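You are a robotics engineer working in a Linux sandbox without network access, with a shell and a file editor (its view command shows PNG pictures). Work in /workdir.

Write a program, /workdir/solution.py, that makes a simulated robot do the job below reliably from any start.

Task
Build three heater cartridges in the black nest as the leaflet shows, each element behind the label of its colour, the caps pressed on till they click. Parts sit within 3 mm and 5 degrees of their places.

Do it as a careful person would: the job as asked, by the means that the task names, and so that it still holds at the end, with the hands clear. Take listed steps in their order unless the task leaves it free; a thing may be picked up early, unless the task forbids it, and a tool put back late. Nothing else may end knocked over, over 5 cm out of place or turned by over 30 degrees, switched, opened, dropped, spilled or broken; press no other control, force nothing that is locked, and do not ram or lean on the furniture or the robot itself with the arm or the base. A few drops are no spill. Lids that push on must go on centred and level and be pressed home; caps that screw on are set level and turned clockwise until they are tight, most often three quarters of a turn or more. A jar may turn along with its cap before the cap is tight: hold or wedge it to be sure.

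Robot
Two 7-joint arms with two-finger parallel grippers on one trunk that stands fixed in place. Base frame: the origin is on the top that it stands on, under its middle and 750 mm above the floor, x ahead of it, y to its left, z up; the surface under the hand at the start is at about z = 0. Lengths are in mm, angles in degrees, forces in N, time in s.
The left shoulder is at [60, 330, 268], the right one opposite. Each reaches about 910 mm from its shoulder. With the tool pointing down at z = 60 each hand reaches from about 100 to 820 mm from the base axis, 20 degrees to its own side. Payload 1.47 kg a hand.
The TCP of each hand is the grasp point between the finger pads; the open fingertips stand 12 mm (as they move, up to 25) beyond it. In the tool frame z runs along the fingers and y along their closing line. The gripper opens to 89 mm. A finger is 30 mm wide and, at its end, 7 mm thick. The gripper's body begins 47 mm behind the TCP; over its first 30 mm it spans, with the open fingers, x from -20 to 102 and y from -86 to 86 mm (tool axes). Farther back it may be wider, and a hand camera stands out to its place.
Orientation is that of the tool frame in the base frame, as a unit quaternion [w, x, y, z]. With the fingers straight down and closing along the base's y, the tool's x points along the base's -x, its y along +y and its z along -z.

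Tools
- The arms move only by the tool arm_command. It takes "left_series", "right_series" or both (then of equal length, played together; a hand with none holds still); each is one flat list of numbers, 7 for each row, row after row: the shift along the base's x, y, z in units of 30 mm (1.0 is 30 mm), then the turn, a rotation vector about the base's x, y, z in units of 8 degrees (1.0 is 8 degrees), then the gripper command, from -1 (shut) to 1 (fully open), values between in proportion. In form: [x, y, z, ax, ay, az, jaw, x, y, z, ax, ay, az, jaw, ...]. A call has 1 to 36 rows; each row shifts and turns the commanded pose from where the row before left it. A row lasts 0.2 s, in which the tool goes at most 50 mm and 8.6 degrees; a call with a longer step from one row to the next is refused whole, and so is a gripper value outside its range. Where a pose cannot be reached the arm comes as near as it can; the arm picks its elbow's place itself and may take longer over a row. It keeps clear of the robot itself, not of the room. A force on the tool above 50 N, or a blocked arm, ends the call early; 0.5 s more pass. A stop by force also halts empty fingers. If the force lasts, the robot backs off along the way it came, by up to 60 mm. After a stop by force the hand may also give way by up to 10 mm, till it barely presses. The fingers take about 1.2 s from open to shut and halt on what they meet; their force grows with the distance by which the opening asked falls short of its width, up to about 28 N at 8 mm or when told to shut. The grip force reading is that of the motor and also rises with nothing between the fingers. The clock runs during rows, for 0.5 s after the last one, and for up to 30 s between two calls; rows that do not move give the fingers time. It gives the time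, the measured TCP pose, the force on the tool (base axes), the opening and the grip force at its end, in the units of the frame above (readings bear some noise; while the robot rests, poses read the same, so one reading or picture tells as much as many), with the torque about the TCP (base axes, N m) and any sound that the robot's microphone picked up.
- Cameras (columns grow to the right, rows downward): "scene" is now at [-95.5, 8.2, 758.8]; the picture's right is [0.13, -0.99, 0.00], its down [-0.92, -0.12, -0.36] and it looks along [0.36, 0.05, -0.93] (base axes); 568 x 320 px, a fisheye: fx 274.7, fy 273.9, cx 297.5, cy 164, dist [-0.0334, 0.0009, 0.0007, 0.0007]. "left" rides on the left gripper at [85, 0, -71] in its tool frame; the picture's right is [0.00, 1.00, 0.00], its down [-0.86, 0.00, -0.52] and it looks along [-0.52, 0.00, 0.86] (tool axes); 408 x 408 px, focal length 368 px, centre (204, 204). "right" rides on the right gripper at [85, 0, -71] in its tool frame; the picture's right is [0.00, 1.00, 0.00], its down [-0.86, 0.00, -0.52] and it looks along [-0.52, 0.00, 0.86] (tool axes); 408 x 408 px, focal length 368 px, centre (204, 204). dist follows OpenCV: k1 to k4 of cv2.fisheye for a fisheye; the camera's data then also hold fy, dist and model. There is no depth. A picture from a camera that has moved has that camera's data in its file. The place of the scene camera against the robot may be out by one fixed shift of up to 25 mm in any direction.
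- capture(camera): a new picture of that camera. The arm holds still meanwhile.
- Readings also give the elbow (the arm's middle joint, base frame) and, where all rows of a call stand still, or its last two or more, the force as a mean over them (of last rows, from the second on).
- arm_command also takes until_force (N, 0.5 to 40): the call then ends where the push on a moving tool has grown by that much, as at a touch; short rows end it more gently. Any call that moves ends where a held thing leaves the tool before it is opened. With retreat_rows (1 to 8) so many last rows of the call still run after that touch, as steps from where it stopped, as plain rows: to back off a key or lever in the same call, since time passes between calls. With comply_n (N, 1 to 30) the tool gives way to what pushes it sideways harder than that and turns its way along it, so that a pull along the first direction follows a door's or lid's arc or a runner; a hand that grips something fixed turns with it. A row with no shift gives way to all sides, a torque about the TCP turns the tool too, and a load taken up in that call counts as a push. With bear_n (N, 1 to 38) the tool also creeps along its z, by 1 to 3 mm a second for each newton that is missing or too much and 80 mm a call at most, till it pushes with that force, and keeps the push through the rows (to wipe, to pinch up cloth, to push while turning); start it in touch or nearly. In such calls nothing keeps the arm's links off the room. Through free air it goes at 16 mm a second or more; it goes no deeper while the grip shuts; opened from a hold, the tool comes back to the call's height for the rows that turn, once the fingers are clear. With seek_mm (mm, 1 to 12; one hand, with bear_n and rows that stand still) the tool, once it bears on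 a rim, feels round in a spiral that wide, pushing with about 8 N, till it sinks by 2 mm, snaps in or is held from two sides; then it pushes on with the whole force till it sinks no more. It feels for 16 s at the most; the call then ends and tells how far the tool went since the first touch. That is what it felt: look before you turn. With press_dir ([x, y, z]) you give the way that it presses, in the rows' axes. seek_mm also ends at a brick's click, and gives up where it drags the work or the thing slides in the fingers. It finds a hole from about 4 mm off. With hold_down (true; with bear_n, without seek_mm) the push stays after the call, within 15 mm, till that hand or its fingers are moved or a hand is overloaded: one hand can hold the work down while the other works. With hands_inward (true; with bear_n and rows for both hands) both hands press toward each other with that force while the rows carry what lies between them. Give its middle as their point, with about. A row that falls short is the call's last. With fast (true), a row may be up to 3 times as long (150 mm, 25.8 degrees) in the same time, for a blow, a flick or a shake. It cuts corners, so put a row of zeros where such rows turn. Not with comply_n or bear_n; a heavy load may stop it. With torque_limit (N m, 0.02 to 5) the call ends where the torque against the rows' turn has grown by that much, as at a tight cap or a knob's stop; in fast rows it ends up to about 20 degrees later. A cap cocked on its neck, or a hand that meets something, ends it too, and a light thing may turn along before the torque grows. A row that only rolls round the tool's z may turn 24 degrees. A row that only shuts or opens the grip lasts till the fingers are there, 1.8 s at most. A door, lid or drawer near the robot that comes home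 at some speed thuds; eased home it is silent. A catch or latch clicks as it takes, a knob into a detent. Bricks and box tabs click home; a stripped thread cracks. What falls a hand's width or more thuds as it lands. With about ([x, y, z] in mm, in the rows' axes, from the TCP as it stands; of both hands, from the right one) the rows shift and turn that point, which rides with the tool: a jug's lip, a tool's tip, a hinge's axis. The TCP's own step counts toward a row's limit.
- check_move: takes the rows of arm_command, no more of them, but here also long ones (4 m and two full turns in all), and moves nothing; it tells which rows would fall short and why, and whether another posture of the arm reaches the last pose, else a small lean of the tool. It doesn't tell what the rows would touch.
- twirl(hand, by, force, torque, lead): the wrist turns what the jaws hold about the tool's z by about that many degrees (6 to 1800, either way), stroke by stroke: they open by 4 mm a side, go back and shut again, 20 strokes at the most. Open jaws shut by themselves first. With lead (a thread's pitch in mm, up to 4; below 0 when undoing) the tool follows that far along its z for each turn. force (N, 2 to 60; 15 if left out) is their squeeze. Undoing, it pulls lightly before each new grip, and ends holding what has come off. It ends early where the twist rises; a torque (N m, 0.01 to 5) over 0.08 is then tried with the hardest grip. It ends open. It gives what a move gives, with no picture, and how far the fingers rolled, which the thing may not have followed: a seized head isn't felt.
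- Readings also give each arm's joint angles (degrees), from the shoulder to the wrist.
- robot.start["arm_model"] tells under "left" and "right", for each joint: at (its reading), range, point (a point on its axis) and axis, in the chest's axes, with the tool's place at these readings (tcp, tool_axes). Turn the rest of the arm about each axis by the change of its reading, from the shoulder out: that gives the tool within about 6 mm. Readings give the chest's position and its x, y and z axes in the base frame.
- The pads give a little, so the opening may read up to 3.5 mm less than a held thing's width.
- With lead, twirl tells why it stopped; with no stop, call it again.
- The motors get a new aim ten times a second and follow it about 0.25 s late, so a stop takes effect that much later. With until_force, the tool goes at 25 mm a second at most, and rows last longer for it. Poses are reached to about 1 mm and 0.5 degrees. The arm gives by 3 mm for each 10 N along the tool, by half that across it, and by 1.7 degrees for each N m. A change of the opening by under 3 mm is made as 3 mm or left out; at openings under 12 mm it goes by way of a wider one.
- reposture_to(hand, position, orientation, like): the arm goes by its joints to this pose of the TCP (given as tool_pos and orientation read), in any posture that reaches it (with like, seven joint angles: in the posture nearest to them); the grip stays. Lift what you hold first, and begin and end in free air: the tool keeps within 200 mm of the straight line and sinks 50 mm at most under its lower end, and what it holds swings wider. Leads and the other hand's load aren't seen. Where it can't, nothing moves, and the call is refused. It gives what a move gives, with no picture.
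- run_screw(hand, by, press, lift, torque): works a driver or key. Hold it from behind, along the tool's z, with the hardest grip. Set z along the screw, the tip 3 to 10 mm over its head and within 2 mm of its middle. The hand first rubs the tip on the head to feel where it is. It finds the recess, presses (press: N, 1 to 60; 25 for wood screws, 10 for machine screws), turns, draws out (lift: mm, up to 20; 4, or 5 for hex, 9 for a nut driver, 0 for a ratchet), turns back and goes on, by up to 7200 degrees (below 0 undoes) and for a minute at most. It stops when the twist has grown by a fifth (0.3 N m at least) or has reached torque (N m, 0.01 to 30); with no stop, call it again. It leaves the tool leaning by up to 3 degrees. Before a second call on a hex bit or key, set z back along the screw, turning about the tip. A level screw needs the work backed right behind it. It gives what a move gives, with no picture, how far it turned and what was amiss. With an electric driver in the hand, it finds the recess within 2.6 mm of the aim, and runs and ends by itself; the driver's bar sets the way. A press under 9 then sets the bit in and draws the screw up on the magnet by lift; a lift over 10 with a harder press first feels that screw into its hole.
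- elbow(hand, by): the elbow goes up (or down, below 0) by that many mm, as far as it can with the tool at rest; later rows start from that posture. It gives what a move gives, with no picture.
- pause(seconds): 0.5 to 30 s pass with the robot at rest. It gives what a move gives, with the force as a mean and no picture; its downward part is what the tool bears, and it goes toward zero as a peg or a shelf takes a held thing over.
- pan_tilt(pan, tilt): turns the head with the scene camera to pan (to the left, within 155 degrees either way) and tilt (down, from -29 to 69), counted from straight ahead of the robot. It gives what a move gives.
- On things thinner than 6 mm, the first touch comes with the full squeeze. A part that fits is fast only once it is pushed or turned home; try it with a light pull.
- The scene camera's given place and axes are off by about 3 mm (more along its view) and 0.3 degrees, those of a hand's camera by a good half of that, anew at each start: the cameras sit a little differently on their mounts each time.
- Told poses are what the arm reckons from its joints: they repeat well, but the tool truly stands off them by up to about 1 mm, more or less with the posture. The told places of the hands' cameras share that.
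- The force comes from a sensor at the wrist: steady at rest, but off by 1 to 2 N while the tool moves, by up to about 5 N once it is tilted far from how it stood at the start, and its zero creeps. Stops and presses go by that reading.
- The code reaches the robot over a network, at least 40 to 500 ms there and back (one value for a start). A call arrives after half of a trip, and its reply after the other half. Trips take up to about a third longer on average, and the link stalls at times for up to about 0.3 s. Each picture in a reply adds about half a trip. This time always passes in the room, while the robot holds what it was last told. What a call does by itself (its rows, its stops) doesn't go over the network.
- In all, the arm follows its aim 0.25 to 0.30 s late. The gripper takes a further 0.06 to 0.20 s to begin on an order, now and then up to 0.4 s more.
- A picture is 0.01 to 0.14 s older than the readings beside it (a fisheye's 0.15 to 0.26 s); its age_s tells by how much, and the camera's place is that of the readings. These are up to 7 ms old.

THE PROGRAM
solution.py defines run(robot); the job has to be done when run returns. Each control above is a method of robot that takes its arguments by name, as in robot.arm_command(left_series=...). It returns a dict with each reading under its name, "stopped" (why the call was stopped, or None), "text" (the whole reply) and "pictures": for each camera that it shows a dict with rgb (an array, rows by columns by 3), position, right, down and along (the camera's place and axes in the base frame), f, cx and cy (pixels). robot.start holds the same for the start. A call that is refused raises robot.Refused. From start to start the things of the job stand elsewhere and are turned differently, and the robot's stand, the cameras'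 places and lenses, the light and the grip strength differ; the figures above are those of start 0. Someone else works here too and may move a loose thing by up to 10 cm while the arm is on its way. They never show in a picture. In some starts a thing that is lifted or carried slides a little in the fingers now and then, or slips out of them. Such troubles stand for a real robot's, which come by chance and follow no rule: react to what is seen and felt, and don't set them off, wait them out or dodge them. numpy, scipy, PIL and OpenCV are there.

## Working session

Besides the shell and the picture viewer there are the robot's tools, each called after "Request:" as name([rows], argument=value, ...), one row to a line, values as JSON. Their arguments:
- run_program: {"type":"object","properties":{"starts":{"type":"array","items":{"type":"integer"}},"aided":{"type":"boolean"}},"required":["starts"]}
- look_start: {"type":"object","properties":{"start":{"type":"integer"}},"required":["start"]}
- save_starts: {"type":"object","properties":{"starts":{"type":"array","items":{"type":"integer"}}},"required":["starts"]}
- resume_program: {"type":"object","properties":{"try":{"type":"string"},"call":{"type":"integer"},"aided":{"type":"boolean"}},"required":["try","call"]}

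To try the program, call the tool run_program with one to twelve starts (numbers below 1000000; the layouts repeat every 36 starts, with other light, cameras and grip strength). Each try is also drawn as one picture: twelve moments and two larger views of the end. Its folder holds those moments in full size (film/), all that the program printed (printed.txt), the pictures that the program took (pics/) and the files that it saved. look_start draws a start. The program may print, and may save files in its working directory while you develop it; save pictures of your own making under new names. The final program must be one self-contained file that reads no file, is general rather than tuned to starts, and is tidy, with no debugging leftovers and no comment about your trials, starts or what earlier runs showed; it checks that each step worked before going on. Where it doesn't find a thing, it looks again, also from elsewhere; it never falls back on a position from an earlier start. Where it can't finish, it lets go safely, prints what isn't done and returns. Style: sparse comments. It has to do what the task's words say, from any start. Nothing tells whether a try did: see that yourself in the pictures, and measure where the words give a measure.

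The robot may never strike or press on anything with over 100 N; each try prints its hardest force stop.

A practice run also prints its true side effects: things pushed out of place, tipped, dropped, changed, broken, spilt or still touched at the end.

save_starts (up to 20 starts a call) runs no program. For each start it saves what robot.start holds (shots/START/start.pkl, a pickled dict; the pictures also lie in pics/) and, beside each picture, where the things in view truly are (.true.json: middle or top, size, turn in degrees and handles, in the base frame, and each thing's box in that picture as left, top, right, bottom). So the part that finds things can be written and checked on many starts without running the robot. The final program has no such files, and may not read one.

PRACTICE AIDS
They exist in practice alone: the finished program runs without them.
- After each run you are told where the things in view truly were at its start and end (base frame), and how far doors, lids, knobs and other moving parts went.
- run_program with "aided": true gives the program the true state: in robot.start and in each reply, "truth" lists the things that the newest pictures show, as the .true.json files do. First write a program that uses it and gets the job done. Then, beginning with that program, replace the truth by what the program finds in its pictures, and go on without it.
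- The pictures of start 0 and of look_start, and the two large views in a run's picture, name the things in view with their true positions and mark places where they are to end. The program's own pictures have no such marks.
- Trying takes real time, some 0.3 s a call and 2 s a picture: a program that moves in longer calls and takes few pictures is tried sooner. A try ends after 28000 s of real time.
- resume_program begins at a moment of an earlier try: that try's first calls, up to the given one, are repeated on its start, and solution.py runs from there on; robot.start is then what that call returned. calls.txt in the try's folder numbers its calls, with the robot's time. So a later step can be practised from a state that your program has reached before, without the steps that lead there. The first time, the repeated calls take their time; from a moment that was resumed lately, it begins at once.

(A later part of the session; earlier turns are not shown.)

```bash
cd /workdir && cat src/20_nest.py src/30_parts.py
```

```text
# ---------------------------------------------------------------- the nest

NEST_TOP, PITCH, SOCKET_R = 24.0, 62.0, 16.5
NEST_FRONT, NEST_BACK, NEST_HALF = -39.85, 27.7, 94.7
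LABEL_X, LABEL_HALF = -30.0, (7.2, 23.2)


@dataclass
class Nest:
    centre: np.ndarray
    yaw: float
    colours: tuple

    def point(self, x, y, z=0.0):
        """Nest coordinates (from the middle socket's rim; labels at -x) to the base frame."""
        x, y, z = (np.asarray(v, float)[..., None] for v in (x, y, z))
        return self.centre + x * heading(self.yaw) + y * heading(self.yaw + 90) + z * UP

    def socket(self, i):
        return self.point(0, (i - 1) * PITCH)


def nest_likeness(view, nest):
    def share(mask, x, y, z=0.0):
        pixels = view.project(nest.point(*np.meshgrid(x, y), z))
        return float(np.mean(view.sample(pixels, mask.astype(np.float32)) * view.shows(pixels)))

    t = view.tints
    labels = [share(t[c], LABEL_X + np.arange(-5, 6, 2.5), (i - 1) * PITCH + np.arange(-20, 21, 4))
              for i, c in enumerate(nest.colours)]
    along = np.arange(-85, 86, 10)
    body = share(~t["table"] & (t["light"] < 130), np.arange(-15, 24, 6), along)
    around = share(t["table"], [-70, 60], along, -NEST_TOP)
    return min(np.mean(labels) / 0.7, 1) * body * min(around / 0.7, 1)


def find_nest(views):
    """Looks for three coloured labels in a row on a dark block."""
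    best, best_score = None, 0.5
    for view in views:
        spots = []
        for colour in COLOURS:
            mask = cv2.morphologyEx(view.tints[colour].astype(np.uint8), cv2.MORPH_CLOSE, np.ones((3, 3)))
            _, _, stats, centres = cv2.connectedComponentsWithStats(mask)
            places = view.on_plane(centres[1:], NEST_TOP)
            spots.append([(colour, p) for p, area in zip(places, stats[1:, 4])
                          if 80 < area / view.scale(p) ** 2 < 1200 and norm(p) < 700])
        for trio in itertools.product(*spots):
            for a, b, c in itertools.permutations(trio):
                if abs(norm(c[1] - a[1]) - 2 * PITCH) > 16 or norm((a[1] + c[1]) / 2 - b[1]) > 12:
                    continue
                yaw = bearing(c[1] - a[1]) - 90
                nest = Nest((a[1] + b[1] + c[1]) / 3 - LABEL_X * heading(yaw), yaw, (a[0], b[0], c[0]))
                score = nest_likeness(view, nest) * (0.8 if view.camera == "scene" else 1)
                if score > best_score:
                    best, best_score = nest, score
    return best


def nest_outline():
    parts = [rectangle(NEST_FRONT, NEST_BACK, -NEST_HALF, NEST_HALF, 0.0, 5.0)]
    for y in (-PITCH, 0.0, PITCH):
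        parts.append(ring(SOCKET_R, 0.0, 36, (0.0, y)))
        parts.append(rectangle(LABEL_X - LABEL_HALF[0], LABEL_X + LABEL_HALF[0],
                               y - LABEL_HALF[1], y + LABEL_HALF[1], 0.5, 3.0))
    return Outline.join(parts)


def calibrate(views, nest):
    """Finds a hand camera's mounting error and the nest from pictures at several wrist angles."""
    outline = nest_outline()
    axes = turn([0, 0, nest.yaw])
    spread = np.array([3, 3, 3, 0.3, 0.3, 0.3, 20, 20, 0.02, 0.02, 3])

    def model(x):
        r = turn(x[8:11]) @ axes
        points = nest.centre + [x[6], x[7], 0] + outline.points @ r.T
        return [(view.correct(x[:6]), points, outline.runs @ r.T, 0.0) for view in views]

    seen = [view.project(points + best_shift(view, points, runs, shift_grid(16, 1)))[::9]
            for view, points, runs, _ in model(np.zeros(11))]

    def misses(x):
        return np.concatenate([0.1 * (m[0].project(m[1][::9]) - s).ravel() for m, s in zip(model(x), seen)] + [x / spread])

    x, share = fit_edges(model, least_squares(misses, np.zeros(11)).x, spread, (5, 4, 3, 2, 1.5))
    return x[:6], Nest(nest.centre + [x[6], x[7], 0], nest.yaw + x[10], nest.colours), share


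# ---------------------------------------------------------------- the parts

@dataclass(frozen=True)
class Shape:
    solids: tuple     # convex pieces, each a tuple of (radius, height) circles
    marks: tuple      # (radius, height) circles that show on the top face
    radius: float
    height: float
    grip_width: float


def chamfered(radius, low, high, edge):
    return (radius - edge, low), (radius, low + edge), (radius, high - edge), (radius - edge, high)


ELEMENT = Shape((chamfered(12.0, 0, 4, 0.7), chamfered(4.0, 4, 66, 0.9)), (), 12.0, 66.0, 8.0)
SHAPES = {
    "barrel": Shape((chamfered(16.0, 0, 52, 0.8),), ((13.4, 51.6),), 16.0, 52.0, 32.0),
    "wick": Shape((chamfered(12.4, 0, 40, 0.8),), ((4.5, 39.2),), 12.4, 40.0, 24.8),
    "seal": Shape((chamfered(12.4, 0, 8, 0.6),), ((4.4, 7.3),), 12.4, 8.0, 24.8),
    "cap": Shape((chamfered(19.4, 0, 16, 0.1),), ((4.6, 16.0), (19.3, 16.0)), 19.4, 16.0, 38.8),
    "red": ELEMENT, "yellow": ELEMENT, "blue": ELEMENT}


@dataclass(eq=False)
class Part:
    kind: str
    foot: np.ndarray
    axis: np.ndarray
    score: float = 0.0

    @property
    def shape(self):
        return SHAPES[self.kind]

    def point(self, height):
        return self.foot + height * self.axis

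    @property
    def middle(self):
        return self.point(self.shape.height / 2)

    @property
    def top(self):
        return self.point(self.shape.height)

    @property
    def stance(self):
        return "upright" if self.axis[2] > 0.7 else "inverted" if self.axis[2] < -0.7 else "lying"

    @property
    def axes(self):
        x = unit(np.cross(self.axis, [0, 1, 0] if abs(self.axis[1]) < 0.9 else [1, 0, 0]))
        return np.column_stack([x, np.cross(self.axis, x), self.axis])

    def moved(self, shift, rotvec=(0, 0, 0)):
        axis = turn(rotvec) @ self.axis
        return replace(self, foot=self.middle + shift - axis * self.shape.height / 2, axis=axis)

    def from_tool(self, at, axes):
        return replace(self, foot=at + axes @ self.foot, axis=axes @ self.axis)

    def in_tool(self, at, axes):
        return replace(self, foot=(self.foot - at) @ axes, axis=self.axis @ axes)

    def surface(self):
        local = np.concatenate([ring(r, z, 16).points for solid in self.shape.solids for r, z in solid])
        return self.foot + local @ self.axes.T

    def hulls(self, view, count=48):
        """For each convex piece, the corners of its silhouette: in the part's axes, and as pixels."""
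        result = []
        for solid in self.shape.solids:
            local = np.concatenate([ring(r, z, count).points for r, z in solid])
            pixels = view.project(self.foot + local @ self.axes.T)
            order = cv2.convexHull(pixels.astype(np.float32), returnPoints=False).ravel()
            result.append((local[order], pixels[order].astype(np.float32)))
        return result

    def outline(self, view, lowest=-1.0):
        hulls, parts = self.hulls(view), []
        for k, (local, pixels) in enumerate(hulls):
            ends = np.roll(local, -1, 0)
            length = np.linalg.norm(np.roll(pixels, -1, 0) - pixels, axis=1)
            way = np.concatenate([[0], np.cumsum(length)])
            s = np.linspace(0, way[-1], int(np.clip(way[-1] / 2.5, 24, 140)), endpoint=False)
            i = np.searchsorted(way, s, side="right") - 1
            points = local[i] + (ends - local)[i] * ((s - way[i]) / length[i])[:, None]
            at = view.project(self.foot + points @ self.axes.T)
            keep = points[:, 2] > lowest
            for _, other in hulls[:k] + hulls[k + 1:]:
                keep &= np.array([cv2.pointPolygonTest(other, (float(u), float(v)), True) < -1.5 for u, v in at])
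            parts.append(Outline(points, unit(ends - local)[i], np.ones(len(i))).only(keep))
        if unit(view.place - self.top) @ self.axis > 0.25:
            parts += [ring(r, z, int(np.clip(2 * r * view.scale(self.top), 12, 60))) for r, z in self.shape.marks]
        return Outline.join(parts)

    def silhouette(self, view, corner, size):
        mask = np.zeros(size, np.uint8)
        for _, pixels in self.hulls(view, 16):
            cv2.fillConvexPoly(mask, np.round((pixels - corner) * 16).astype(np.int32), 1, shift=4)
        return mask > 0


def resting(kind, stance, middle, yaw=0.0):
    """A part at rest on the table, its middle over the given point."""
    shape = SHAPES[kind]
    if stance == "lying":
        axis = unit(heading(yaw) - UP * (shape.radius - shape.grip_width / 2) / (shape.height - 4))
        z = shape.radius + axis[2] * (shape.height / 2 - 4)
    else:
        axis, z = (UP if stance == "upright" else -UP), shape.height / 2
    return Part(kind, at_height(middle, z) - axis * shape.height / 2, axis)


def refine(view, part, shifts, turns=(), search=0.0, lowest=-1.0, reaches=(3.5, 2.5, 1.5)):
    """Lays a part's outline on the picture's edges.

    shifts and turns list the directions in which it is free, each scaled by how far it may be off.
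    """
    if search:
        outline = part.outline(view, lowest)
        grid = shift_grid(search, max(0.7, 1.1 / view.scale(part.top)), unit(shifts[0]), unit(shifts[1]))
        part = part.moved(best_shift(view, part.foot + outline.points @ part.axes.T, outline.runs @ part.axes.T, grid))
    outline = part.outline(view, lowest)
    points, runs = part.foot + outline.points @ part.axes.T - part.middle, outline.runs @ part.axes.T
    free = np.zeros((len(shifts) + len(turns), 6))
    free[:len(shifts), :3] = np.reshape(shifts, (-1, 3))
    free[len(shifts):, 3:] = np.reshape(turns, (-1, 3))

    def model(x):
        change = x[1:] @ free
        r = turn(change[3:])
        return [(view, part.middle + change[:3] + points @ r.T, runs @ r.T, 0.15 * x[0] * outline.swell)]

    x, share = fit_edges(model, np.zeros(1 + len(free)), np.full(1 + len(free), 3.0), reaches)
    change = x[1:] @ free
    return replace(part.moved(change[:3], change[3:]), score=share)


LEVEL = ((3.0, 0.0, 0.0), (0.0, 3.0, 0.0))


def colour_match(view, part, inside):
    """How well the pixels of a blob suit a kind of part (0 to 1)."""
    t = view.tints
    shares = {c: float(np.mean(t[c][inside])) for c in COLOURS}
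    if part.kind in COLOURS:
        return min(shares[part.kind] / 0.3, 1.0)
    if max(shares.values()) > 0.15:
        return 0.0
    light = t["light"][inside]
    lit = (light > np.percentile(light, 35)) & (light <= max(np.percentile(light, 50), 235))
    cream = float(np.median((t["gb"] - t["gr"])[inside][lit])) if lit.any() else 0.0
    bright = np.percentile(light, 85) / np.median(t["light"][t["table"]])
    warm = float(np.clip((cream - 0.04) / 0.1, 0, 1))
    match = 0.6 + 0.4 * (warm if part.kind == "wick" else 1 - warm)
    if part.kind == "cap":
        return match * float(np.interp(bright, [0.6, 0.9, 2.4, 3.2], [0.3, 1, 1, 0.7]))
    return match * float(np.interp(bright, [1.0, 1.7], [0.3, 1]))


def read_blob(view, inside, hidden, toppled):
    """The part that best explains a blob, given as arrays of rows and columns."""
    pixels = np.column_stack(inside[::-1]).astype(float)
    corner = pixels.min(0) - 40
    size = tuple((pixels.max(0) - corner + 41).astype(int)[::-1])
    blob = np.zeros(size, bool)
    blob[tuple((pixels - corner).astype(int).T[::-1])] = True
    left, top = corner.astype(int) + 40
    shown = ~np.pad(hidden, 40, constant_values=True)[top:top + size[0], left:left + size[1]]

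    def overlap(part):
        mask = part.silhouette(view, corner, size)
        return np.sum(mask & blob) / (np.sum((mask & shown) | blob) + 0.3 * np.sum(mask & ~shown))

    def centred(part):
        for _ in range(3):
            rows, columns = np.nonzero(part.silhouette(view, corner, size) & shown)
            if len(rows):
                here, there = view.on_plane([corner + [columns.mean(), rows.mean()], pixels.mean(0)], part.middle[2])
                part = part.moved(there - here)
        return part

    guesses = []
    for kind, shape in SHAPES.items():
        spot = view.on_plane(pixels.mean(0), shape.height / 3)
        match = colour_match(view, resting(kind, "upright", spot), inside)
        if match < 0.35:
            continue
        stances = [("upright", 0.0, 1.0)]
        if toppled:
            stances += [("lying", yaw, 0.93) for yaw in range(0, 360, 15)]
            stances += [("inverted", 0.0, 0.93)] if kind in ("barrel", "cap") else []
        parts = [(centred(resting(kind, stance, spot, yaw)), prior) for stance, yaw, prior in stances]
        guesses += sorted(((overlap(p), match * prior, p) for p, prior in parts), key=lambda g: -g[0])[:3]
    best = None
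    for fit, match, part in sorted(guesses, key=lambda g: -g[0] * g[1])[:4]:
        if fit > 0.45:
            part = refine(view, part, LEVEL, [8 * UP] if part.stance == "lying" else [])
            part.score = match * overlap(part) * (0.35 + 0.65 * part.score)
            best = part if best is None or part.score > best.score else best
    return best


def on_table(p):
    return -200 < p[0] < 720 and abs(p[1]) < 560


def detect(view, hidden, toppled=False):
    """The loose parts that stand out against the table in one picture, outside the hidden mask."""
    labels, _ = ndimage.label(ndimage.binary_opening(~view.tints["table"] & ~hidden, np.ones((2, 2))), np.ones((3, 3)))
    found = []
    for k, box in enumerate(ndimage.find_objects(labels)):
        rows, columns = np.nonzero(ndimage.binary_fill_holes(labels[box] == k + 1))
        inside = (rows + box[0].start, columns + box[1].start)
        pixels = np.column_stack(inside[::-1])
        spot = view.on_plane(pixels.mean(0), 15.0)
        area = len(pixels) / view.scale(spot) ** 2
        if len(pixels) > 20 and 200 < area < 4500 and on_table(spot) and view.shows(pixels).all():
            part = read_blob(view, inside, hidden, toppled)
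            if part is not None and part.score > 0.35:
                found.append(part)
    return found
```

```bash
cd /workdir && cat src/35_hand.py src/37_bench.py src/40_arm.py
```

```text
# ---------------------------------------------------------------- the hand's shape

FULL_OPENING = 89.0
FINGER = ((0.0, 7.5), (32.0, 13.0), (55.0, 36.0), (72.0, 42.0))   # distance from the tip, thickness


def tip_depth(opening):
    """How far the fingertips stand beyond the TCP; they move on a linkage."""
    return math.sqrt(55.0 ** 2 - ((opening - 17.0) / 2) ** 2) - 29.8


def finger_points(opening, side):
    return np.array([[x, side * (opening / 2 + share * np.interp(back, *zip(*FINGER))), tip_depth(opening) - back]
                     for back in range(0, 73, 8) for x in (-15, -7.5, 0, 7.5, 15) for share in (0, 0.5, 1)])


def hand_points(opening):
    """Points on the fingers, the gripper's body, its camera and the wrist, in the tool's axes."""
    body = [[x, y, -47] for x in range(-20, 21, 10) for y in range(-50, 51, 10)]
    camera = [[x, y, z] for x in range(30, 103, 12) for y in range(-24, 25, 12) for z in (-47, -77)]
    wrist = [ring(48, z, 20).points for z in range(-77, -300, -30)]
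    return np.concatenate([finger_points(opening, 1), finger_points(opening, -1), body, camera, *wrist])


def tool_axes(yaw, lean=0.0):
    """Fingers down, camera on the side that yaw points to; lean tips the wrist to that side."""
    x, y = heading(yaw), heading(yaw - 90)
    return turn(-lean * y) @ np.column_stack([x, y, -UP])


@dataclass
class Pose:
    at: np.ndarray
    yaw: float
    lean: float = 0.0

    @property
    def axes(self):
        return tool_axes(self.yaw, self.lean)

    def moved(self, shift):
        return replace(self, at=self.at + shift)


# ---------------------------------------------------------------- what is on the table

CELL, CORNER, CELLS = 5.0, np.array([-200.0, -640.0]), (193, 257)
TALL = 285.0
WALL_Y = -545.0
POST = ((0, 0, 56, 0, 62), (-5, 0, 36, 0, 900), (40, 0, 34, 125, 168))
STACK_TOP = 82.0
STOCK = {"barrel": 3, "wick": 3, "seal": 3, "cap": 3, "red": 1, "yellow": 1, "blue": 1}


def paint(mask, view, points):
    """Fills the outline of a convex thing into a mask."""
    points = points[(points - view.place) @ view.axes[2] > 15]
    if len(points) > 2:
        pixels = np.clip(view.project(points), -20000, 20000).astype(np.float32)
        cv2.fillConvexPoly(mask, np.round(cv2.convexHull(pixels)).astype(np.int32), 1)


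def drum(x, y, radius, low, high):
    return np.concatenate([ring(radius, z, 20, (x, y)).points for z in np.linspace(low, high, 2 + int((high - low) / 40))])


def behind_hand(view):
    """Where the fingers and what they hold show in a picture."""
    mask = np.zeros(view.size[::-1], np.uint8)
    if view.camera != "scene":
        for side in (1, -1):
            paint(mask, view, view.tool_at + finger_points(view.opening, side) @ view.tool_axes.T)
        if view.held is not None:
            mask |= view.held.from_tool(view.tool_at, view.tool_axes).silhouette(view, 0, mask.shape)
    return ndimage.binary_dilation(mask, iterations=5)


class Bench:
    """The nest, the loose parts and the tall things, as far as they have been seen."""

    def __init__(self, shoulders):
        self.shoulders, self.nest, self.wall = shoulders, None, WALL_Y
        self.parts, self.built = [], [[], [], []]
        self.cells = np.dstack([np.moveaxis(np.indices(CELLS), 0, -1) * CELL + CORNER, np.zeros(CELLS)])
        self.bare = np.zeros(CELLS, bool)
        self.room = 380.0 - self.cells[..., 0]

    def robot_drums(self):
        """Upright cylinders (x, y, radius, low, high) for the post and the arms' bases."""
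        return list(POST) + [(*s[:2], r, 0, z) for s in self.shoulders for r, z in ((63, 12), (48, 150))]

    def stack_drums(self):
        return [(*self.nest.socket(i)[:2], 20, 0, STACK_TOP) for i in range(3) if self.built[i]]

    def drums(self, skip=()):
        drums = self.robot_drums() + self.stack_drums()
        if self.nest is not None:
            drums += [(*self.nest.point(x, y)[:2], 19, 0, NEST_TOP) for x in (-24, 12) for y in np.linspace(-79, 79, 9)]
            drums += [(*self.nest.point(-6, y)[:2], 18, 0, 9) for y in (-108, 108)]
        for part in self.parts:
            if part not in skip:
                shape = part.shape
                if part.stance == "lying":
                    drums += [(*part.point(h)[:2], shape.radius, 0, 2 * shape.radius) for h in np.linspace(4, shape.height - 4, 4)]
                else:
                    drums.append((*part.foot[:2], shape.radius, 0, shape.height))
        return np.array(drums, float)

    def clearance(self, points, skip=()):
        """How far the points keep from everything but the table top and the skipped parts."""
        x, y, radius, low, high = self.drums(skip).T
        out = np.hypot(points[:, :1] - x, points[:, 1:2] - y) - radius
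        over = np.maximum(points[:, 2:] - high, np.where(low > 0, low, -99) - points[:, 2:])
        near = np.hypot(np.maximum(out, 0), np.maximum(over, 0)) + np.minimum(np.maximum(out, over), 0)
        room = ndimage.map_coordinates(self.room, ((points[:, :2] - CORNER) / CELL).T, order=1, mode="nearest")
        tall = np.maximum(room + 0.2 * points[:, 2], points[:, 2] - TALL)
        return float(min(near.min(), tall.min(), (points[:, 1] - self.wall).min()))

    def hidden(self, view):
        """Where the fingers, the robot and the nest show in a picture."""
        mask = np.zeros(view.size[::-1], np.uint8)
        for x, y, radius, low, high in self.robot_drums() + self.stack_drums():
            paint(mask, view, drum(x, y, radius + 2, low, min(high + 1, view.place[2] - 30)))
        for xs, ys, top in (((NEST_FRONT - 2, NEST_BACK + 2), (-NEST_HALF - 2, NEST_HALF + 2), 1), ((-23, 11), (-123, 123), -17)):
            paint(mask, view, self.nest.point(*np.reshape(np.meshgrid(xs, ys, (top, -NEST_TOP)), (3, -1))))
        return ndimage.binary_dilation(mask, iterations=2) | behind_hand(view)

    def wanted(self, kind):
        return STOCK[kind] - sum(stack.count(kind) for stack in self.built)

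    def loose(self, kind):
        return sorted((p for p in self.parts if p.kind == kind), key=lambda p: -p.score)[:self.wanted(kind)]

    def missing(self):
        return [kind for kind in STOCK if len([p for p in self.loose(kind) if p.score > 0.45]) < self.wanted(kind)]

    def observe(self, view, toppled=False):
        """Brings the parts and the map of bare table up to date; returns the parts that the picture shows."""
        table = view.tints["table"].astype(np.float32)

        def green(points):
            pixels = view.project(points)
            return view.sample(pixels, table) * view.shows(pixels) * ((points - view.place) @ view.axes[2] > 20)

        self.bare |= green(self.cells) > 0.9
        self.parts = [p for p in self.parts if np.mean(green(p.middle + shift_grid(7, 3.5))) < 0.85]
        found = []
        for part in detect(view, self.hidden(view), toppled):
            if self.on_fixture(part):
                continue
            part.score *= float(np.interp(view.scale(part.middle), [0.5, 1.0, 1.6], [0.7, 0.9, 1.0]))
            rivals = [p for p in self.parts if norm((p.middle - part.middle)[:2]) < 0.8 * (p.shape.radius + part.shape.radius)]
            if all(p.score < part.score + 0.05 for p in rivals):
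                self.parts = [p for p in self.parts if p not in rivals] + [part]
                found.append(part)
        self.map_tall_things()
        return found

    def on_fixture(self, part):
        x, y, _ = turn([0, 0, -self.nest.yaw]) @ (part.middle - self.nest.centre)
        return ((NEST_FRONT < x < NEST_BACK and abs(y) < NEST_HALF) or (abs(x + 6) < 15 and abs(y) < 122)
                or any(low == 0 and norm(part.middle[:2] - (cx, cy)) < r + 4 for cx, cy, r, low, _ in self.robot_drums()))

    def map_tall_things(self):
        """Wide patches that never showed bare table are taken to be tall: the leaflet, a carton, a wall."""
        x, y = self.cells[..., 0], self.cells[..., 1]
        self.wall = min(WALL_Y, CORNER[1] + CELL * np.argmax(self.bare.sum(0) > 20))
        unseen = ~self.bare & ((x > self.nest.centre[0] + 70) | (np.abs(y) > 500))
        unseen = ndimage.binary_opening(np.pad(unseen, 6, mode="edge"), np.ones((11, 11)))[6:-6, 6:-6]
        self.room = CELL * (ndimage.distance_transform_edt(~unseen) - ndimage.distance_transform_edt(unseen))


# ---------------------------------------------------------------- arms

ROW_MM, ROW_DEG = 20.0, 6.0
ELBOW_RADIUS = 75.0


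class Chain:
    """One arm's kinematics."""

    def __init__(self, model, chest):
        self.zero, self.limits = np.array(model["at"], float), np.array(model["range"], float)
        self.points, self.spins = np.array(model["point"]) + chest, unit(model["axis"])
        self.tcp, self.axes = np.array(model["tcp"]) + chest, np.array(model["tool_axes"]).T
        self.shoulder = self.points[0]
        self.side = float(np.sign(self.shoulder[1]))
        self.wall = WALL_Y

    def forward(self, joints):
        """The TCP, the tool's axes, and a point and a direction for each joint."""
        r, t, points, spins = np.eye(3), np.zeros(3), [], []
        for point, spin, angle in zip(self.points, self.spins, joints - self.zero):
            points.append(r @ point + t)
            spins.append(r @ spin)
            m = turn(spin * angle)
            t, r = t + r @ (point - m @ point), r @ m
        return r @ self.tcp + t, r @ self.axes, np.array(points), np.array(spins)

    def solve(self, pose, joints):
        ease, axes = np.array([1, 1, 0.1, 1, 0.6, 1, 1]), pose.axes
        for _ in range(25):
            at, now, points, spins = self.forward(joints)
            miss = np.concatenate([pose.at - at, 200 * cv2.Rodrigues(axes @ now.T)[0].ravel()])
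            if norm(miss) < 0.5:
                return joints if np.all(np.abs(joints - self.limits.mean(1)) < np.ptp(self.limits, axis=1) / 2 - 2) else None
            slopes = np.vstack([np.cross(spins, at - points).T, 200 * spins.T]) * ease
            step = ease * (slopes.T @ np.linalg.solve(slopes @ slopes.T + 25 * np.eye(6), miss))
            joints = joints + np.degrees(step * min(1, 0.4 / np.abs(step).max()))
        return None

    def posture(self, pose):
        """Joint angles for a pose, with the elbow upright unless the wall is in its way; or None."""
        way = bearing(pose.at - self.shoulder)
        for swivel in range(0, 61, 12):
            joints = self.solve(pose, np.array([-self.side * way - swivel, -10, swivel, 140, 0, 50,
                                                self.side * wrap(pose.yaw - way)]))
            if joints is None or self.forward(joints)[2][3, 1] > self.wall + ELBOW_RADIUS:
                return joints
        return None


class Arm:
    """One hand: its commanded pose, its camera and what it holds."""

    def __init__(self, robot, name):
        self.robot, self.name, self.reading = robot, name, robot.start
        self.chain = Chain(robot.start["arm_model"][name], np.array(robot.start["chest position"]))
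        self.at, self.axes = self.measured()
        self.asked = self.opening
        first = View(robot.start["pictures"][name], name)
        self.camera_at = (first.told_place - self.at) @ self.axes
        self.camera_axes = first.told_axes @ self.axes
        self.mount, self.drift = np.zeros(6), np.zeros(3)
        self.held = None
        self.parked = False

    def read(self, what):
        return self.reading[f"{self.name}_{what}"]

    @property
    def opening(self):
        return self.read("opening")

    @property
    def joints(self):
        return np.array(self.read("joint angles"), float)

    def measured(self):
        w, x, y, z = self.read("orientation")
        return np.array(self.read("tool_pos"), float), Rotation.from_quat([x, y, z, w]).as_matrix()

    @property
    def pose(self):
        yaw = bearing(self.axes[:, 1]) + 90
        return Pose(self.at.copy(), yaw, math.degrees(math.atan2(-self.axes[:, 2] @ heading(yaw), -self.axes[2, 2])))

    def around(self, radius, way, z, yaw=0.0, lean=0.0):
        """A pose given from the shoulder; yaw counts from the way to it."""
        return Pose(at_height(self.chain.shoulder + radius * heading(way), z), way + yaw, lean)

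    def outline(self):
        points = hand_points(max(self.opening, self.asked))
        return points if self.held is None else np.concatenate([points, self.held.surface()])

    def rows(self, path, step=ROW_MM):
        rows, at, axes = [], self.at, self.axes
        jaw = 2 * np.clip(self.asked / FULL_OPENING, 0, 1) - 1
        for pose in path:
            shift, rotvec = pose.at - at, turn_between(axes, pose.axes)
            n = max(1, math.ceil(max(norm(shift) / step, norm(rotvec) / ROW_DEG)))
            rows += [[*(shift / n / 30), *(rotvec / n / 8), jaw]] * n
            at, axes = pose.at, pose.axes
        return rows

    def series(self, rows):
        return {f"{self.name}_series": [float(v) for row in rows for v in row]}

    def take(self, reading):
        """Takes in a reading; returns whether the hand is where it was sent."""
        self.reading, self.parked = reading, False
        at, axes = self.measured()
        arrived = not reading["stopped"] and norm(at - self.at) < 4 and norm(turn_between(axes, self.axes)) < 2
        log(self.name, "at", at, "err", at - self.at, "F", self.read("force"), "w", self.opening, self.read("grip_force"), "t", reading["t"], extra(reading))
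        if not arrived:
            self.at, self.axes = at, axes
        return arrived

    def send(self, rows, **options):
        for i in range(0, len(rows), 36):
            reading = self.robot.arm_command(**self.series(rows[i:i + 36]), **options)
            for row in rows[i:i + 36]:
                self.at = self.at + 30 * np.array(row[:3])
                self.axes = turn(8 * np.array(row[3:6])) @ self.axes
            if not self.take(reading):
                return False
        return True

    def follow(self, *path, step=ROW_MM, rest=0, **options):
        return self.send(self.rows(list(path) + [path[-1]] * rest, step), **options)

    def can_follow(self, *path):
        text = self.robot.check_move(**self.series(self.rows(path, 40.0)))["text"]
        log("check", text[:300]) if "fall short" in text else 0
        return "fall short" not in text

    def grip(self, opening):
        self.asked = opening
        self.send([[0.0] * 6 + self.rows([self.pose])[0][6:]])

    def swing(self, pose, joints):
        x, y, z, w = Rotation.from_matrix(pose.axes).as_quat()
        try:
            reading = self.robot.reposture_to(hand=self.name, position=pose.at.tolist(),
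                                              orientation=[w, x, y, z], like=joints.tolist())
        except self.robot.Refused as refusal:
            log("refused", pose, joints, str(refusal)[:300])
            return False
        self.at, self.axes = pose.at.copy(), pose.axes
        log("swing", np.round(joints), np.round(reading[self.name + "_joint angles"] - joints))
        return self.take(reading)

    def look(self):
        view = View(self.robot.capture(camera=self.name)["pictures"][self.name], self.name)
        view.opening, view.held, view.read_pose = self.opening, self.held, self.measured()
        keep(self.locate(view))
        return self.locate(view)

    def locate(self, view):
        view.drift = self.drift
        view.tool_axes = view.told_axes.T @ self.camera_axes
        view.tool_at = view.told_place - self.drift - view.tool_axes @ self.camera_at
        return view.correct(self.mount)

    def match_camera(self, views):
        """Finds how the camera's told poses lie against the hand's, from pictures at several wrist angles."""
        self.camera_axes = Rotation.from_matrix([v.told_axes @ v.read_pose[1] for v in views]).mean().as_matrix()
        slopes = np.vstack([np.hstack([v.told_axes.T @ self.camera_axes, np.eye(3)[:, :2]]) for v in views])
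        x = np.linalg.lstsq(slopes, np.concatenate([v.told_place - v.read_pose[0] for v in views]), rcond=None)[0]
        self.camera_at, self.drift = x[:3], at_height(x[3:], 0)
        for view in views:
            self.locate(view)
```

```bash
cd /workdir && cat src/50_job.py dev/dbg.py dev/ld.py dev/fake0.py
```

```text
# ---------------------------------------------------------------- the job

STEPS = (("barrel",), COLOURS, ("wick",), ("seal",), ("cap",))
GRIP_DEPTH = {"barrel": 22.0, "wick": 12.0, "seal": 6.8, "cap": 12.0, **dict.fromkeys(COLOURS, 14.0)}
SQUEEZE = {"barrel": 8.0, "wick": 5.0, "seal": 5.0, "cap": 8.0, **dict.fromkeys(COLOURS, 8.0)}
SOCKET_FLOOR = 6.0
HOVER, CARRY = 125.0, 100.0
PARK = {"left": 25.0, "right": -8.0}


@dataclass
class Grasp:
    arm: Arm
    part: Part
    yaw: float
    lean: float
    cost: float = 0.0

    @property
    def opening(self):
        return self.part.shape.grip_width + 18.0

    @property
    def pose(self):
        """The hand round the part, its fingertips clear of the table."""
        width, part = self.part.shape.grip_width, self.part
        sin, cos = math.sin(math.radians(self.lean)), math.cos(math.radians(self.lean))
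        wanted = part.top[2] - GRIP_DEPTH[part.kind]
        aside = math.copysign(min(10.0, abs(self.lean)), self.lean) if wanted < 6 else 0.0
        tips = at_height(part.middle - aside * heading(self.yaw), max(wanted, 1.2 + 15 * abs(sin)))
        return Pose(tips + tip_depth(width) * (sin * heading(self.yaw) + cos * UP), self.yaw, self.lean)

    def hover(self, back):
        pose = self.pose
        return pose.moved(-pose.axes[:, 2] * max(HOVER - pose.at[2], 55) - back * heading(self.yaw))


class Job:
    def __init__(self, robot):
        self.robot = robot
        self.arms = [Arm(robot, name) for name in HANDS]
        self.bench = Bench([arm.chain.shoulder for arm in self.arms])
        self.nests = {}

    # ------------------------------------------------------------ getting about

    def room_at(self, points, pose, skip=()):
        return self.bench.clearance(pose.at + points @ pose.axes.T, skip)

    def is_free(self, arm, start, goal):
        """Whether the hand keeps clear on the way that the joints take."""
        points, gaps = arm.outline()[::2], []
        for joints in np.linspace(start, goal, 3 + int(np.abs(goal - start).max() / 5)):
            at, axes, _, _ = arm.chain.forward(joints)
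            placed = at + points @ axes.T
            gaps.append(min(self.bench.clearance(placed), placed[:, 2].min() - 10))
        return min(gaps) >= min(14.0, gaps[0] - 2, gaps[-1] - 2)

    def travel(self, arm, goal):
        """Brings a hand to a pose in free air, by a higher way if need be."""
        for other in self.arms:
            if other is not arm and not other.parked:
                self.park(other)
        return self.swing_to(arm, goal)

    def swing_to(self, arm, goal):
        def raised(pose, radius, z):
            d = pose.at - arm.chain.shoulder
            return arm.around(max(norm(d[:2]), radius) if z < 300 else radius, np.clip(bearing(d), -100, 100),
                              max(pose.at[2], z), np.clip(wrap(pose.yaw - bearing(d)), -165, 165))

        routes = [[goal]]
        for radius, z in ((250, 200), (300, 340)):
            first, last = raised(arm.pose, radius, z), raised(goal, radius, z)
            routes += [[last, goal], [first, goal], [first, last, goal]]
        for route in routes:
            postures = [arm.chain.posture(pose) for pose in route]
            if any(joints is None for joints in postures):
                continue
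            if all(self.is_free(arm, a, b) for a, b in zip([arm.joints] + postures, postures)):
                return all(arm.swing(pose, joints) for pose, joints in zip(route, postures))
        log("no route", arm.pose, goal)
        return False

    def park(self, arm):
        yaw = np.clip(arm.chain.side * arm.joints[6], -90, 90)
        if not self.swing_to(arm, arm.around(290, PARK[arm.name], 330, yaw)):
            raise Trouble(f"the {arm.name} hand cannot get out of the way")
        arm.parked = True

    # ------------------------------------------------------------ looking round

    def survey(self):
        views = []
        for arm in self.arms:
            arm.asked = FULL_OPENING
            arm.follow(replace(arm.pose, at=at_height(arm.at, max(arm.at[2], 340))))
        for arm in self.arms:
            sense = math.copysign(1, arm.chain.side * arm.joints[6])
            for yaw in (135, 67.5, 0, -67.5, -135):
                if self.swing_to(arm, arm.around(290, -14 * arm.chain.side, 330, sense * yaw)):
                    views.append(arm.look())
        self.bench.nest = find_nest(views + [View(self.robot.start["pictures"]["scene"], "scene")])
        if self.bench.nest is None:
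            raise Trouble("the nest was not found")
        for view in views:
            self.bench.observe(view)
        for arm in self.arms:
            arm.chain.wall = self.bench.wall
        log("wall", self.bench.wall)
        for arm in self.arms[::-1]:
            views += self.calibrate(arm, [view for view in views if view.camera == arm.name])
        self.bench.parts = []
        self.bench.nest = self.nests["left"]
        for view in views:
            self.bench.observe(self.arms[HANDS.index(view.camera)].locate(view))
        log("parts", [(p.kind, p.foot[:2].round().tolist(), round(p.score, 2)) for p in self.bench.parts], self.bench.missing())

    def calibrate(self, arm, earlier):
        nest, views = self.bench.nest, []
        way = bearing(nest.centre - arm.chain.shoulder)
        sense = math.copysign(1, arm.chain.side * arm.joints[6])
        for z, yaw in ((250, 120), (135, 120), (135, 0), (135, -120)):
            if self.travel(arm, Pose(at_height(nest.centre, z), way + sense * yaw)):
                views.append(arm.look())
        arm.match_camera(earlier + views)
        arm.mount, self.nests[arm.name], share = calibrate(views, nest)
        log("calibrated", arm.name, arm.mount, self.nests[arm.name], share, len(views))
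        return views

    # ------------------------------------------------------------ picking up

    def grasps(self, part):
        """The ways to take a part, best first."""
        found = []
        for arm in self.arms:
            offset = part.middle - arm.chain.shoulder
            if arm.chain.side * part.middle[1] < -120:
                continue
            for turned in range(-165, 166, 15):
                for lean in range(0, 40, 3):
                    grasp = Grasp(arm, part, bearing(offset) + turned, lean)
                    if norm(offset[:2]) + 272 * math.sin(math.radians(lean)) * math.cos(math.radians(turned)) < 210:
                        continue
                    if arm.chain.posture(grasp.pose) is None:
                        continue
                    points = hand_points(grasp.opening)
                    room = min(self.room_at(points, pose, [part]) for pose in (grasp.pose, grasp.hover(0)))
                    low = (grasp.pose.at + points[points[:, 2] < -40] @ grasp.pose.axes.T)[:, 2].min()
                    if room > 1.5 and low > 5:
                        grasp.cost = (300 / (min(room, 25) + 2) + lean + 20 * (lean > 0) + norm(offset[:2]) / 25
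                                      + abs(turned) / 30 + abs(turned - arm.chain.side * arm.joints[6]) / 45)
                        found.append(grasp)
                    if room > 10 or low < 5:
                        break
        return sorted(found, key=lambda g: g.cost)

    def confirm(self, view, part):
        """The part as a close picture shows it, or None if it is not there."""
        seen = refine(view.without(behind_hand(view)), part, LEVEL, search=7.0)
        inside = np.nonzero(seen.silhouette(view, 0, view.size[::-1]))
        log("confirm", part.kind, part.foot, seen.foot, round(seen.score, 2), len(inside[0]))
        if len(inside[0]) < 200 or seen.score < 0.45 or np.mean(view.tints["table"][inside]) > 0.25:
            return None
        return seen if colour_match(view, seen, inside) > 0.5 else None

    def pick(self, grasp):
        arm, part = grasp.arm, grasp.part
        points = hand_points(grasp.opening)
        for back in (45, 20, 0):
            hover = grasp.hover(back)
            if arm.chain.posture(hover) is not None and self.room_at(points, hover) > 12:
                break
        log("pick", part.kind, part.foot, arm.name, grasp.yaw, grasp.lean, "cost", grasp.cost, "back", back)
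        if not self.travel(arm, hover):
            return False
        view = arm.look()
        seen = self.confirm(view, part)
        if seen is None:
            self.bench.observe(view)
            return False
        part.foot, part.axis = seen.foot, seen.axis
        arm.asked = grasp.opening
        if not arm.can_follow(grasp.hover(0), grasp.pose):
            return False
        arm.follow(grasp.hover(0), rest=3)
        if not arm.follow(grasp.pose, until_force=4.0):
            arm.follow(grasp.hover(0))
            return False
        arm.grip(part.shape.grip_width - SQUEEZE[part.kind])
        if not arm.asked + 0.3 < arm.opening < part.shape.grip_width + 2.5:
            arm.grip(grasp.opening)
            arm.follow(grasp.hover(0))
            return False
        view = arm.look()
        arm.held = part.in_tool(view.tool_at, view.tool_axes)
        arm.held.foot[1] = 0.0
        self.shown = self.in_hand(view, arm.held)
        log("held", arm.held.foot, arm.held.axis, "shown", self.shown.foot, self.shown.axis, self.shown.score)
        arm.held.foot[1] = self.shown.foot[1]
        self.bench.parts.remove(part)
        lift = -arm.axes[:, 2] * (CARRY / -arm.axes[2, 2])
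        return arm.follow(arm.pose.moved(0.1 * lift), arm.pose.moved(lift))

    def in_hand(self, view, guess):
        x, y, z = view.tool_axes.T
        seen = refine(view, guess.from_tool(view.tool_at, view.tool_axes), [3 * x, 3 * y, z], [2 * y], search=2.0)
        return seen.in_tool(view.tool_at, view.tool_axes)

    # ------------------------------------------------------------ putting down

    def carrying(self, arm, foot, yaw):
        """The pose at which the held part stands upright on a point."""
        x, _, z = arm.held.axis
        pose = Pose(np.zeros(3), yaw, -math.degrees(math.atan2(x, -z)))
        return pose.moved(foot - pose.axes @ arm.held.foot)

    def let_go(self, arm, wider=12.0):
        width = arm.held.shape.grip_width
        arm.grip(width + wider)
        arm.held = None
        arm.follow(arm.pose.moved(-arm.axes[:, 2] * max(HOVER - arm.at[2], 35)))

    def set_aside(self, arm):
        """Stands the held part on a free place where it can be taken from straight above."""
        points, best = np.concatenate([hand_points(arm.held.shape.grip_width + 18), arm.held.surface()]), None
        for radius, way, turned in itertools.product((240, 270, 300, 340), range(-80, 41, 8), (0, -40, 40)):
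            spot = arm.around(radius, arm.chain.side * way, 0, turned)
            pose = self.carrying(arm, spot.at, spot.yaw)
            cost = 600 / (np.clip(self.room_at(points, pose), 0.1, 35)) + norm(pose.at - arm.at) / 30 + abs(turned) / 20
            if (best is None or cost < best[0]) and arm.chain.posture(pose) is not None:
                best = cost, spot, pose
        _, spot, pose = best
        log("aside", spot, best[0])
        if not self.travel(arm, pose.moved(CARRY * UP)):
            raise Trouble("no way to a free place")
        arm.follow(pose.moved(-2 * UP), until_force=3.0)
        part = resting(arm.held.kind, "upright", spot.at)
        part.score = 0.9
        self.let_go(arm)
        self.bench.parts.append(part)

    def find_socket(self, view, nest, i):
        rim = ring(SOCKET_R, 0.0, 60)
        points = nest.socket(i) + rim.points
        start = best_shift(view, points, rim.runs, shift_grid(3.0, 0.5))
        x, share = fit_edges(lambda v: [(view, points + [v[0], v[1], 0], rim.runs, 0.15 * v[2])],
                             [*start[:2], 0], [9, 9, 3], (2.5, 1.5))
        return nest.socket(i) + [x[0], x[1], 0], share

    def fit(self, arm, i):
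        kind, nest = arm.held.kind, self.nests[arm.name]
        centre = nest.socket(i)
        way = bearing(centre - arm.chain.shoulder)
        options = []
        for turned in range(-150, 151, 15):
            view_pose = self.carrying(arm, at_height(centre - 30 * heading(way + turned), CARRY), way + turned)
            low = self.carrying(arm, at_height(centre, SOCKET_FLOOR + 20), way + turned)
            room = self.room_at(hand_points(50)[hand_points(50)[:, 2] < -40], low)
            if arm.chain.posture(view_pose) is not None:
                options.append((300 / np.clip(room, 0.1, 30) + abs(turned - arm.chain.side * arm.joints[6]) / 45, way + turned, view_pose))
        _, yaw, view_pose = min(options, key=lambda o: o[0])
        if not self.travel(arm, view_pose):
            raise Trouble("no way to the nest")
        view = arm.look()
        now = self.in_hand(view, self.shown)
        log("in hand", now.foot - self.shown.foot, now.axis - self.shown.axis, now.score, "w", arm.opening)
        clear = view.without(behind_hand(view))
        floor = at_height(centre, SOCKET_FLOOR)
        if kind == "barrel":
            aim, share = self.find_socket(clear, nest, i)
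            log("socket", aim - centre, share)
            entry = NEST_TOP
        else:
            barrel = refine(clear, Part("barrel", floor, UP), LEVEL, search=3.0, lowest=45.0)
            log("barrel", barrel.foot - floor, barrel.score)
            aim, entry = barrel.foot, SOCKET_FLOOR + 52
            if kind not in COLOURS:
                stem = refine(clear, Part(nest.colours[i], barrel.foot + 4 * UP, UP), LEVEL, search=2.5, lowest=55.0)
                log("stem", stem.foot - barrel.foot, stem.score)
                entry = SOCKET_FLOOR + 70
                if kind != "cap":
                    aim = (aim + stem.foot) / 2
        arm.follow(self.carrying(arm, at_height(aim, CARRY - 5), yaw), self.carrying(arm, at_height(aim, entry + 8), yaw), step=12, rest=2)
        arm.follow(self.carrying(arm, at_height(aim, 0), yaw), until_force=10.0 if kind in ('barrel','cap') else 5.0)
        at, axes = arm.measured()
        log("STOP", kind, i, "foot", arm.held.from_tool(at, axes).foot, "tips", at[2] - tip_depth(arm.opening), "M", arm.read("moment"))
        arm.look()
        arm.follow(arm.pose.moved(1.0 * UP))
        self.let_go(arm)
        self.bench.built[i].append(kind)
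        arm.look()
        if kind == "cap":
            arm.asked = 17.0
            pose = Pose(at_height(aim, 115), yaw)
            arm.follow(pose, rest=5)
            arm.follow(pose.moved(-40 * UP), until_force=3.0)
            log("TOUCH cap", arm.measured()[0][2] - tip_depth(arm.opening))
            for _ in range(3):
                arm.follow(arm.pose.moved(-12 * UP), step=2, until_force=12.0)
                log("PRESS cap", arm.measured()[0][2] - tip_depth(arm.opening), arm.read("force"))
            arm.follow(pose.moved(15 * UP))
            arm.look()

    def build(self):
        self.survey()
        for kinds in STEPS:
            failures = 0
            while any(self.bench.wanted(kind) for kind in kinds):
                parts = [p for kind in kinds for p in self.bench.loose(kind)]
                grasps = sorted((g for p in parts for g in self.grasps(p)), key=lambda g: g.cost + 5 * g.arm.parked)
                if not grasps or failures > 3:
                    raise Trouble(f"no way to take {kinds}")
                grasp = grasps[min(failures * 2, len(grasps) - 1)]
                arm = grasp.arm
                if not self.pick(grasp):
                    failures += 1
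                    continue
                if grasp.lean > 4:
                    self.set_aside(arm)
                    continue
                kind, nest = arm.held.kind, self.bench.nest
                level = STEPS.index(kinds)
                free = [i for i in range(3) if len(self.bench.built[i]) == level and (kind not in COLOURS or nest.colours[i] == kind)]
                self.fit(arm, min(free, key=lambda i: norm(nest.socket(i) - arm.chain.shoulder)))
        for arm in self.arms:
            self.park(arm)


def run(robot):
    job = Job(robot)
    try:
        job.build()
    except Trouble as trouble:
        print("Not done:", trouble)
        log("TROUBLE", trouble)


import pickle, time as _time, traceback
np.set_printoptions(suppress=True, linewidth=250, precision=2)
_LOG = []
_N = [0]
_T0 = _time.time()
def log(*a):
    with open("log.txt", "a") as f:
        f.write(" ".join(str(round(x, 2)) if isinstance(x, float) else str(x) for x in a) + "\n")
def extra(reading):
    lines = [l for l in reading["text"].split("\n") if not l.startswith(("t:", "left_", "right_", "chest", "head", "left joints", "right joints"))]
    return " | ".join(l[:150].replace("the force on the tool changed by as much as was asked; the commanded pose now lies on the row's line, as far along as the", "TOUCH") for l in lines)
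def keep(view):
    _N[0] += 1
    log("PIC", _N[0], view.camera)
    h = view.held
    with open("views.pkl", "ab") as f:
        pickle.dump(dict(n=_N[0], place=view.told_place, mount=(view.place, view.axes), drift=view.drift, read_pose=view.read_pose, tool_at=view.tool_at, tool_axes=view.tool_axes, opening=view.opening,
                         held=None if h is None else (h.kind, h.foot.copy(), h.axis.copy())), f)
_run = run
def run(robot):
    try:
        _run(robot)
    except Exception:
        log(traceback.format_exc()); print(traceback.format_exc()[-700:])
    log("real", _time.time() - _T0)
import sys,json,glob,cv2,numpy as np
sys.path.insert(0,'/workdir')
np.set_printoptions(suppress=True,linewidth=200,precision=2)
import lib
def load(f):
    d=json.load(open(f.replace('.png','.json'))); d['rgb']=cv2.imread(f)[...,::-1].copy()
    v=lib.View(d,f.split('_')[-1][:-4]); v.file=f; return v
def draw(v,pts_list,s=2,crop=None):
    im=cv2.resize(v.rgb[...,::-1].astype(np.uint8),None,fx=s,fy=s,interpolation=cv2.INTER_CUBIC)
    for P,c in zip(pts_list,[(0,255,0),(255,0,255),(0,255,255),(255,255,0)]*20):
        for u in v.project(P): 
            x,y=((u+.5)*s-.5).round().astype(int)
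            if 0<=x<im.shape[1]-1 and 0<=y<im.shape[0]-1: im[y:y+2,x:x+2]=c
    if crop is not None:
        c,h=crop; x,y=(np.clip(v.project(c),h,v.size-h)*s).astype(int); im=im[y-h*s:y+h*s,x-h*s:x+h*s]
    return im
def sheet(ims,cols,f='/workdir/v/a.png'):
    h=max(i.shape[0] for i in ims);w=max(i.shape[1] for i in ims); rows=(len(ims)+cols-1)//cols
    o=np.zeros((rows*h,cols*w,3),np.uint8)
    for k,i in enumerate(ims): r,c=divmod(k,cols);o[r*h:r*h+i.shape[0],c*w:c*w+i.shape[1]]=i
    cv2.imwrite(f,o)
KN={'cartridge barrel':'barrel','wick tube':'wick','silicone seal':'seal','end cap':'cap','red heater element':'red','yellow heater element':'yellow','blue heater element':'blue'}
def truth(s):
    T={}
    for c in ['scene','left','right']:
        for t in json.load(open(f'/workdir/shots/{s%36}/pics/000_{c}.true.json'))['things']:
            if t['name'] in KN: T[(KN[t['name']],tuple(t['centre']))]=1
    return [(k,np.array(c)) for k,c in T]

CAM_AT=np.array([85.,0,-71]); CAM_AX=np.array([[0,1,0],[-.857,0,-.515],[-.515,0,.857]])
def hand(v,opening=88.7):
    if v.camera!='scene':
        v.tool_axes=v.told_axes.T@CAM_AX; v.tool_at=v.told_place-v.tool_axes@CAM_AT; v.opening=opening
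    return v

import pickle
def run_views(d):
    fs=[f for f in sorted(glob.glob(f'{d}/pics/*.png'),key=lambda f:int(f.split('/')[-1].split('_')[0])) if not f.split('/')[-1].startswith('000') and 'scene' not in f]
    M=[]
    with open(f'{d}/views.pkl','rb') as f:
        while True:
            try: M.append(pickle.load(f))
            except EOFError: break
    V=[]
    for m in M:
        while True:
            f=fs.pop(0); p=json.load(open(f.replace('.png','.json')))['position']
            if np.linalg.norm(np.array(p)-m['place'])<.5: break
        v=load(f); v.place,v.axes=m['mount']; v.tool_at,v.tool_axes,v.opening=m['tool_at'],m['tool_axes'],m['opening']
        v.held=None if m['held'] is None else lib.Part(*m['held']); v.n=m['n']; v.drift=m.get('drift',np.zeros(3)); v.read_pose=m.get('read_pose'); V.append(v)
    return V

def fake(robot):
    robot.start.setdefault("arm_model", {'left': {'at': [60.87, -20.6, -22.03, 121.53, -7.76, 77.85, -138.28], 'range': [[-175.0, 175.0], [-116.0, 118.0], [-175.0, 175.0], [-3.0, 181.0], [-175.0, 175.0], [-95.0, 178.0], [-175.0, 175.0]], 'point': [[60.0, 330.0, 0.0], [60.0, 330.0, 0.0], [9.8, 420.1, 274.3], [49.2, 389.9, 291.4], [317.9, 163.8, 294.0], [317.9, 163.8, 294.0], [374.5, 113.3, 197.0]], 'axis': [[0.0, 0.0, -1.0], [0.8735, 0.4868, 0.0], [0.1713, -0.3074, -0.936], [0.6388, 0.758, -0.132], [-0.7289, 0.6512, 0.2115], [0.6662, 0.7458, 0.0], [0.0008, -0.0008, 1.0]], 'slides': [False, False, False, False, False, False, False], 'tcp': [374.4, 113.4, 47.2], 'tool_axes': [[-1.0, 0.0011, 0.0008], [0.0011, 1.0, 0.0008], [-0.0008, 0.0008, -1.0]]}, 'right': {'at': [73.22, -44.19, -42.51, 128.82, -28.28, 86.95, -138.84], 'range': [[-175.0, 175.0], [-116.0, 118.0], [-175.0, 175.0], [-3.0, 181.0], [-175.0, 175.0], [-95.0, 178.0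], [-175.0, 175.0]], 'point': [[60.0, -330.0, 0.0], [60.0, -330.0, 0.0], [1.0, -525.5, 210.1], [43.0, -509.2, 237.1], [326.3, -308.2, 288.5], [326.3, -308.2, 288.5], [383.7, -257.8, 191.9]], 'axis': [[0.0, 0.0, 1.0], [-0.9574, 0.2887, 0.0], [-0.2012, -0.6674, 0.717], [-0.5659, 0.6767, 0.471], [0.7491, 0.6606, -0.0491], [-0.6615, 0.7499, -0.0025], [0.0047, 0.0008, -1.0]], 'slides': [False, False, False, False, False, False, False], 'tcp': [384.4, -257.7, 42.1], 'tool_axes': [[-1.0, -0.0044, -0.0047], [-0.0044, 1.0, 0.0008], [0.0047, 0.0008, -1.0]]}})
    robot.start["pictures"] = {h: robot.capture(camera=h)["pictures"][h] for h in HANDS}
```

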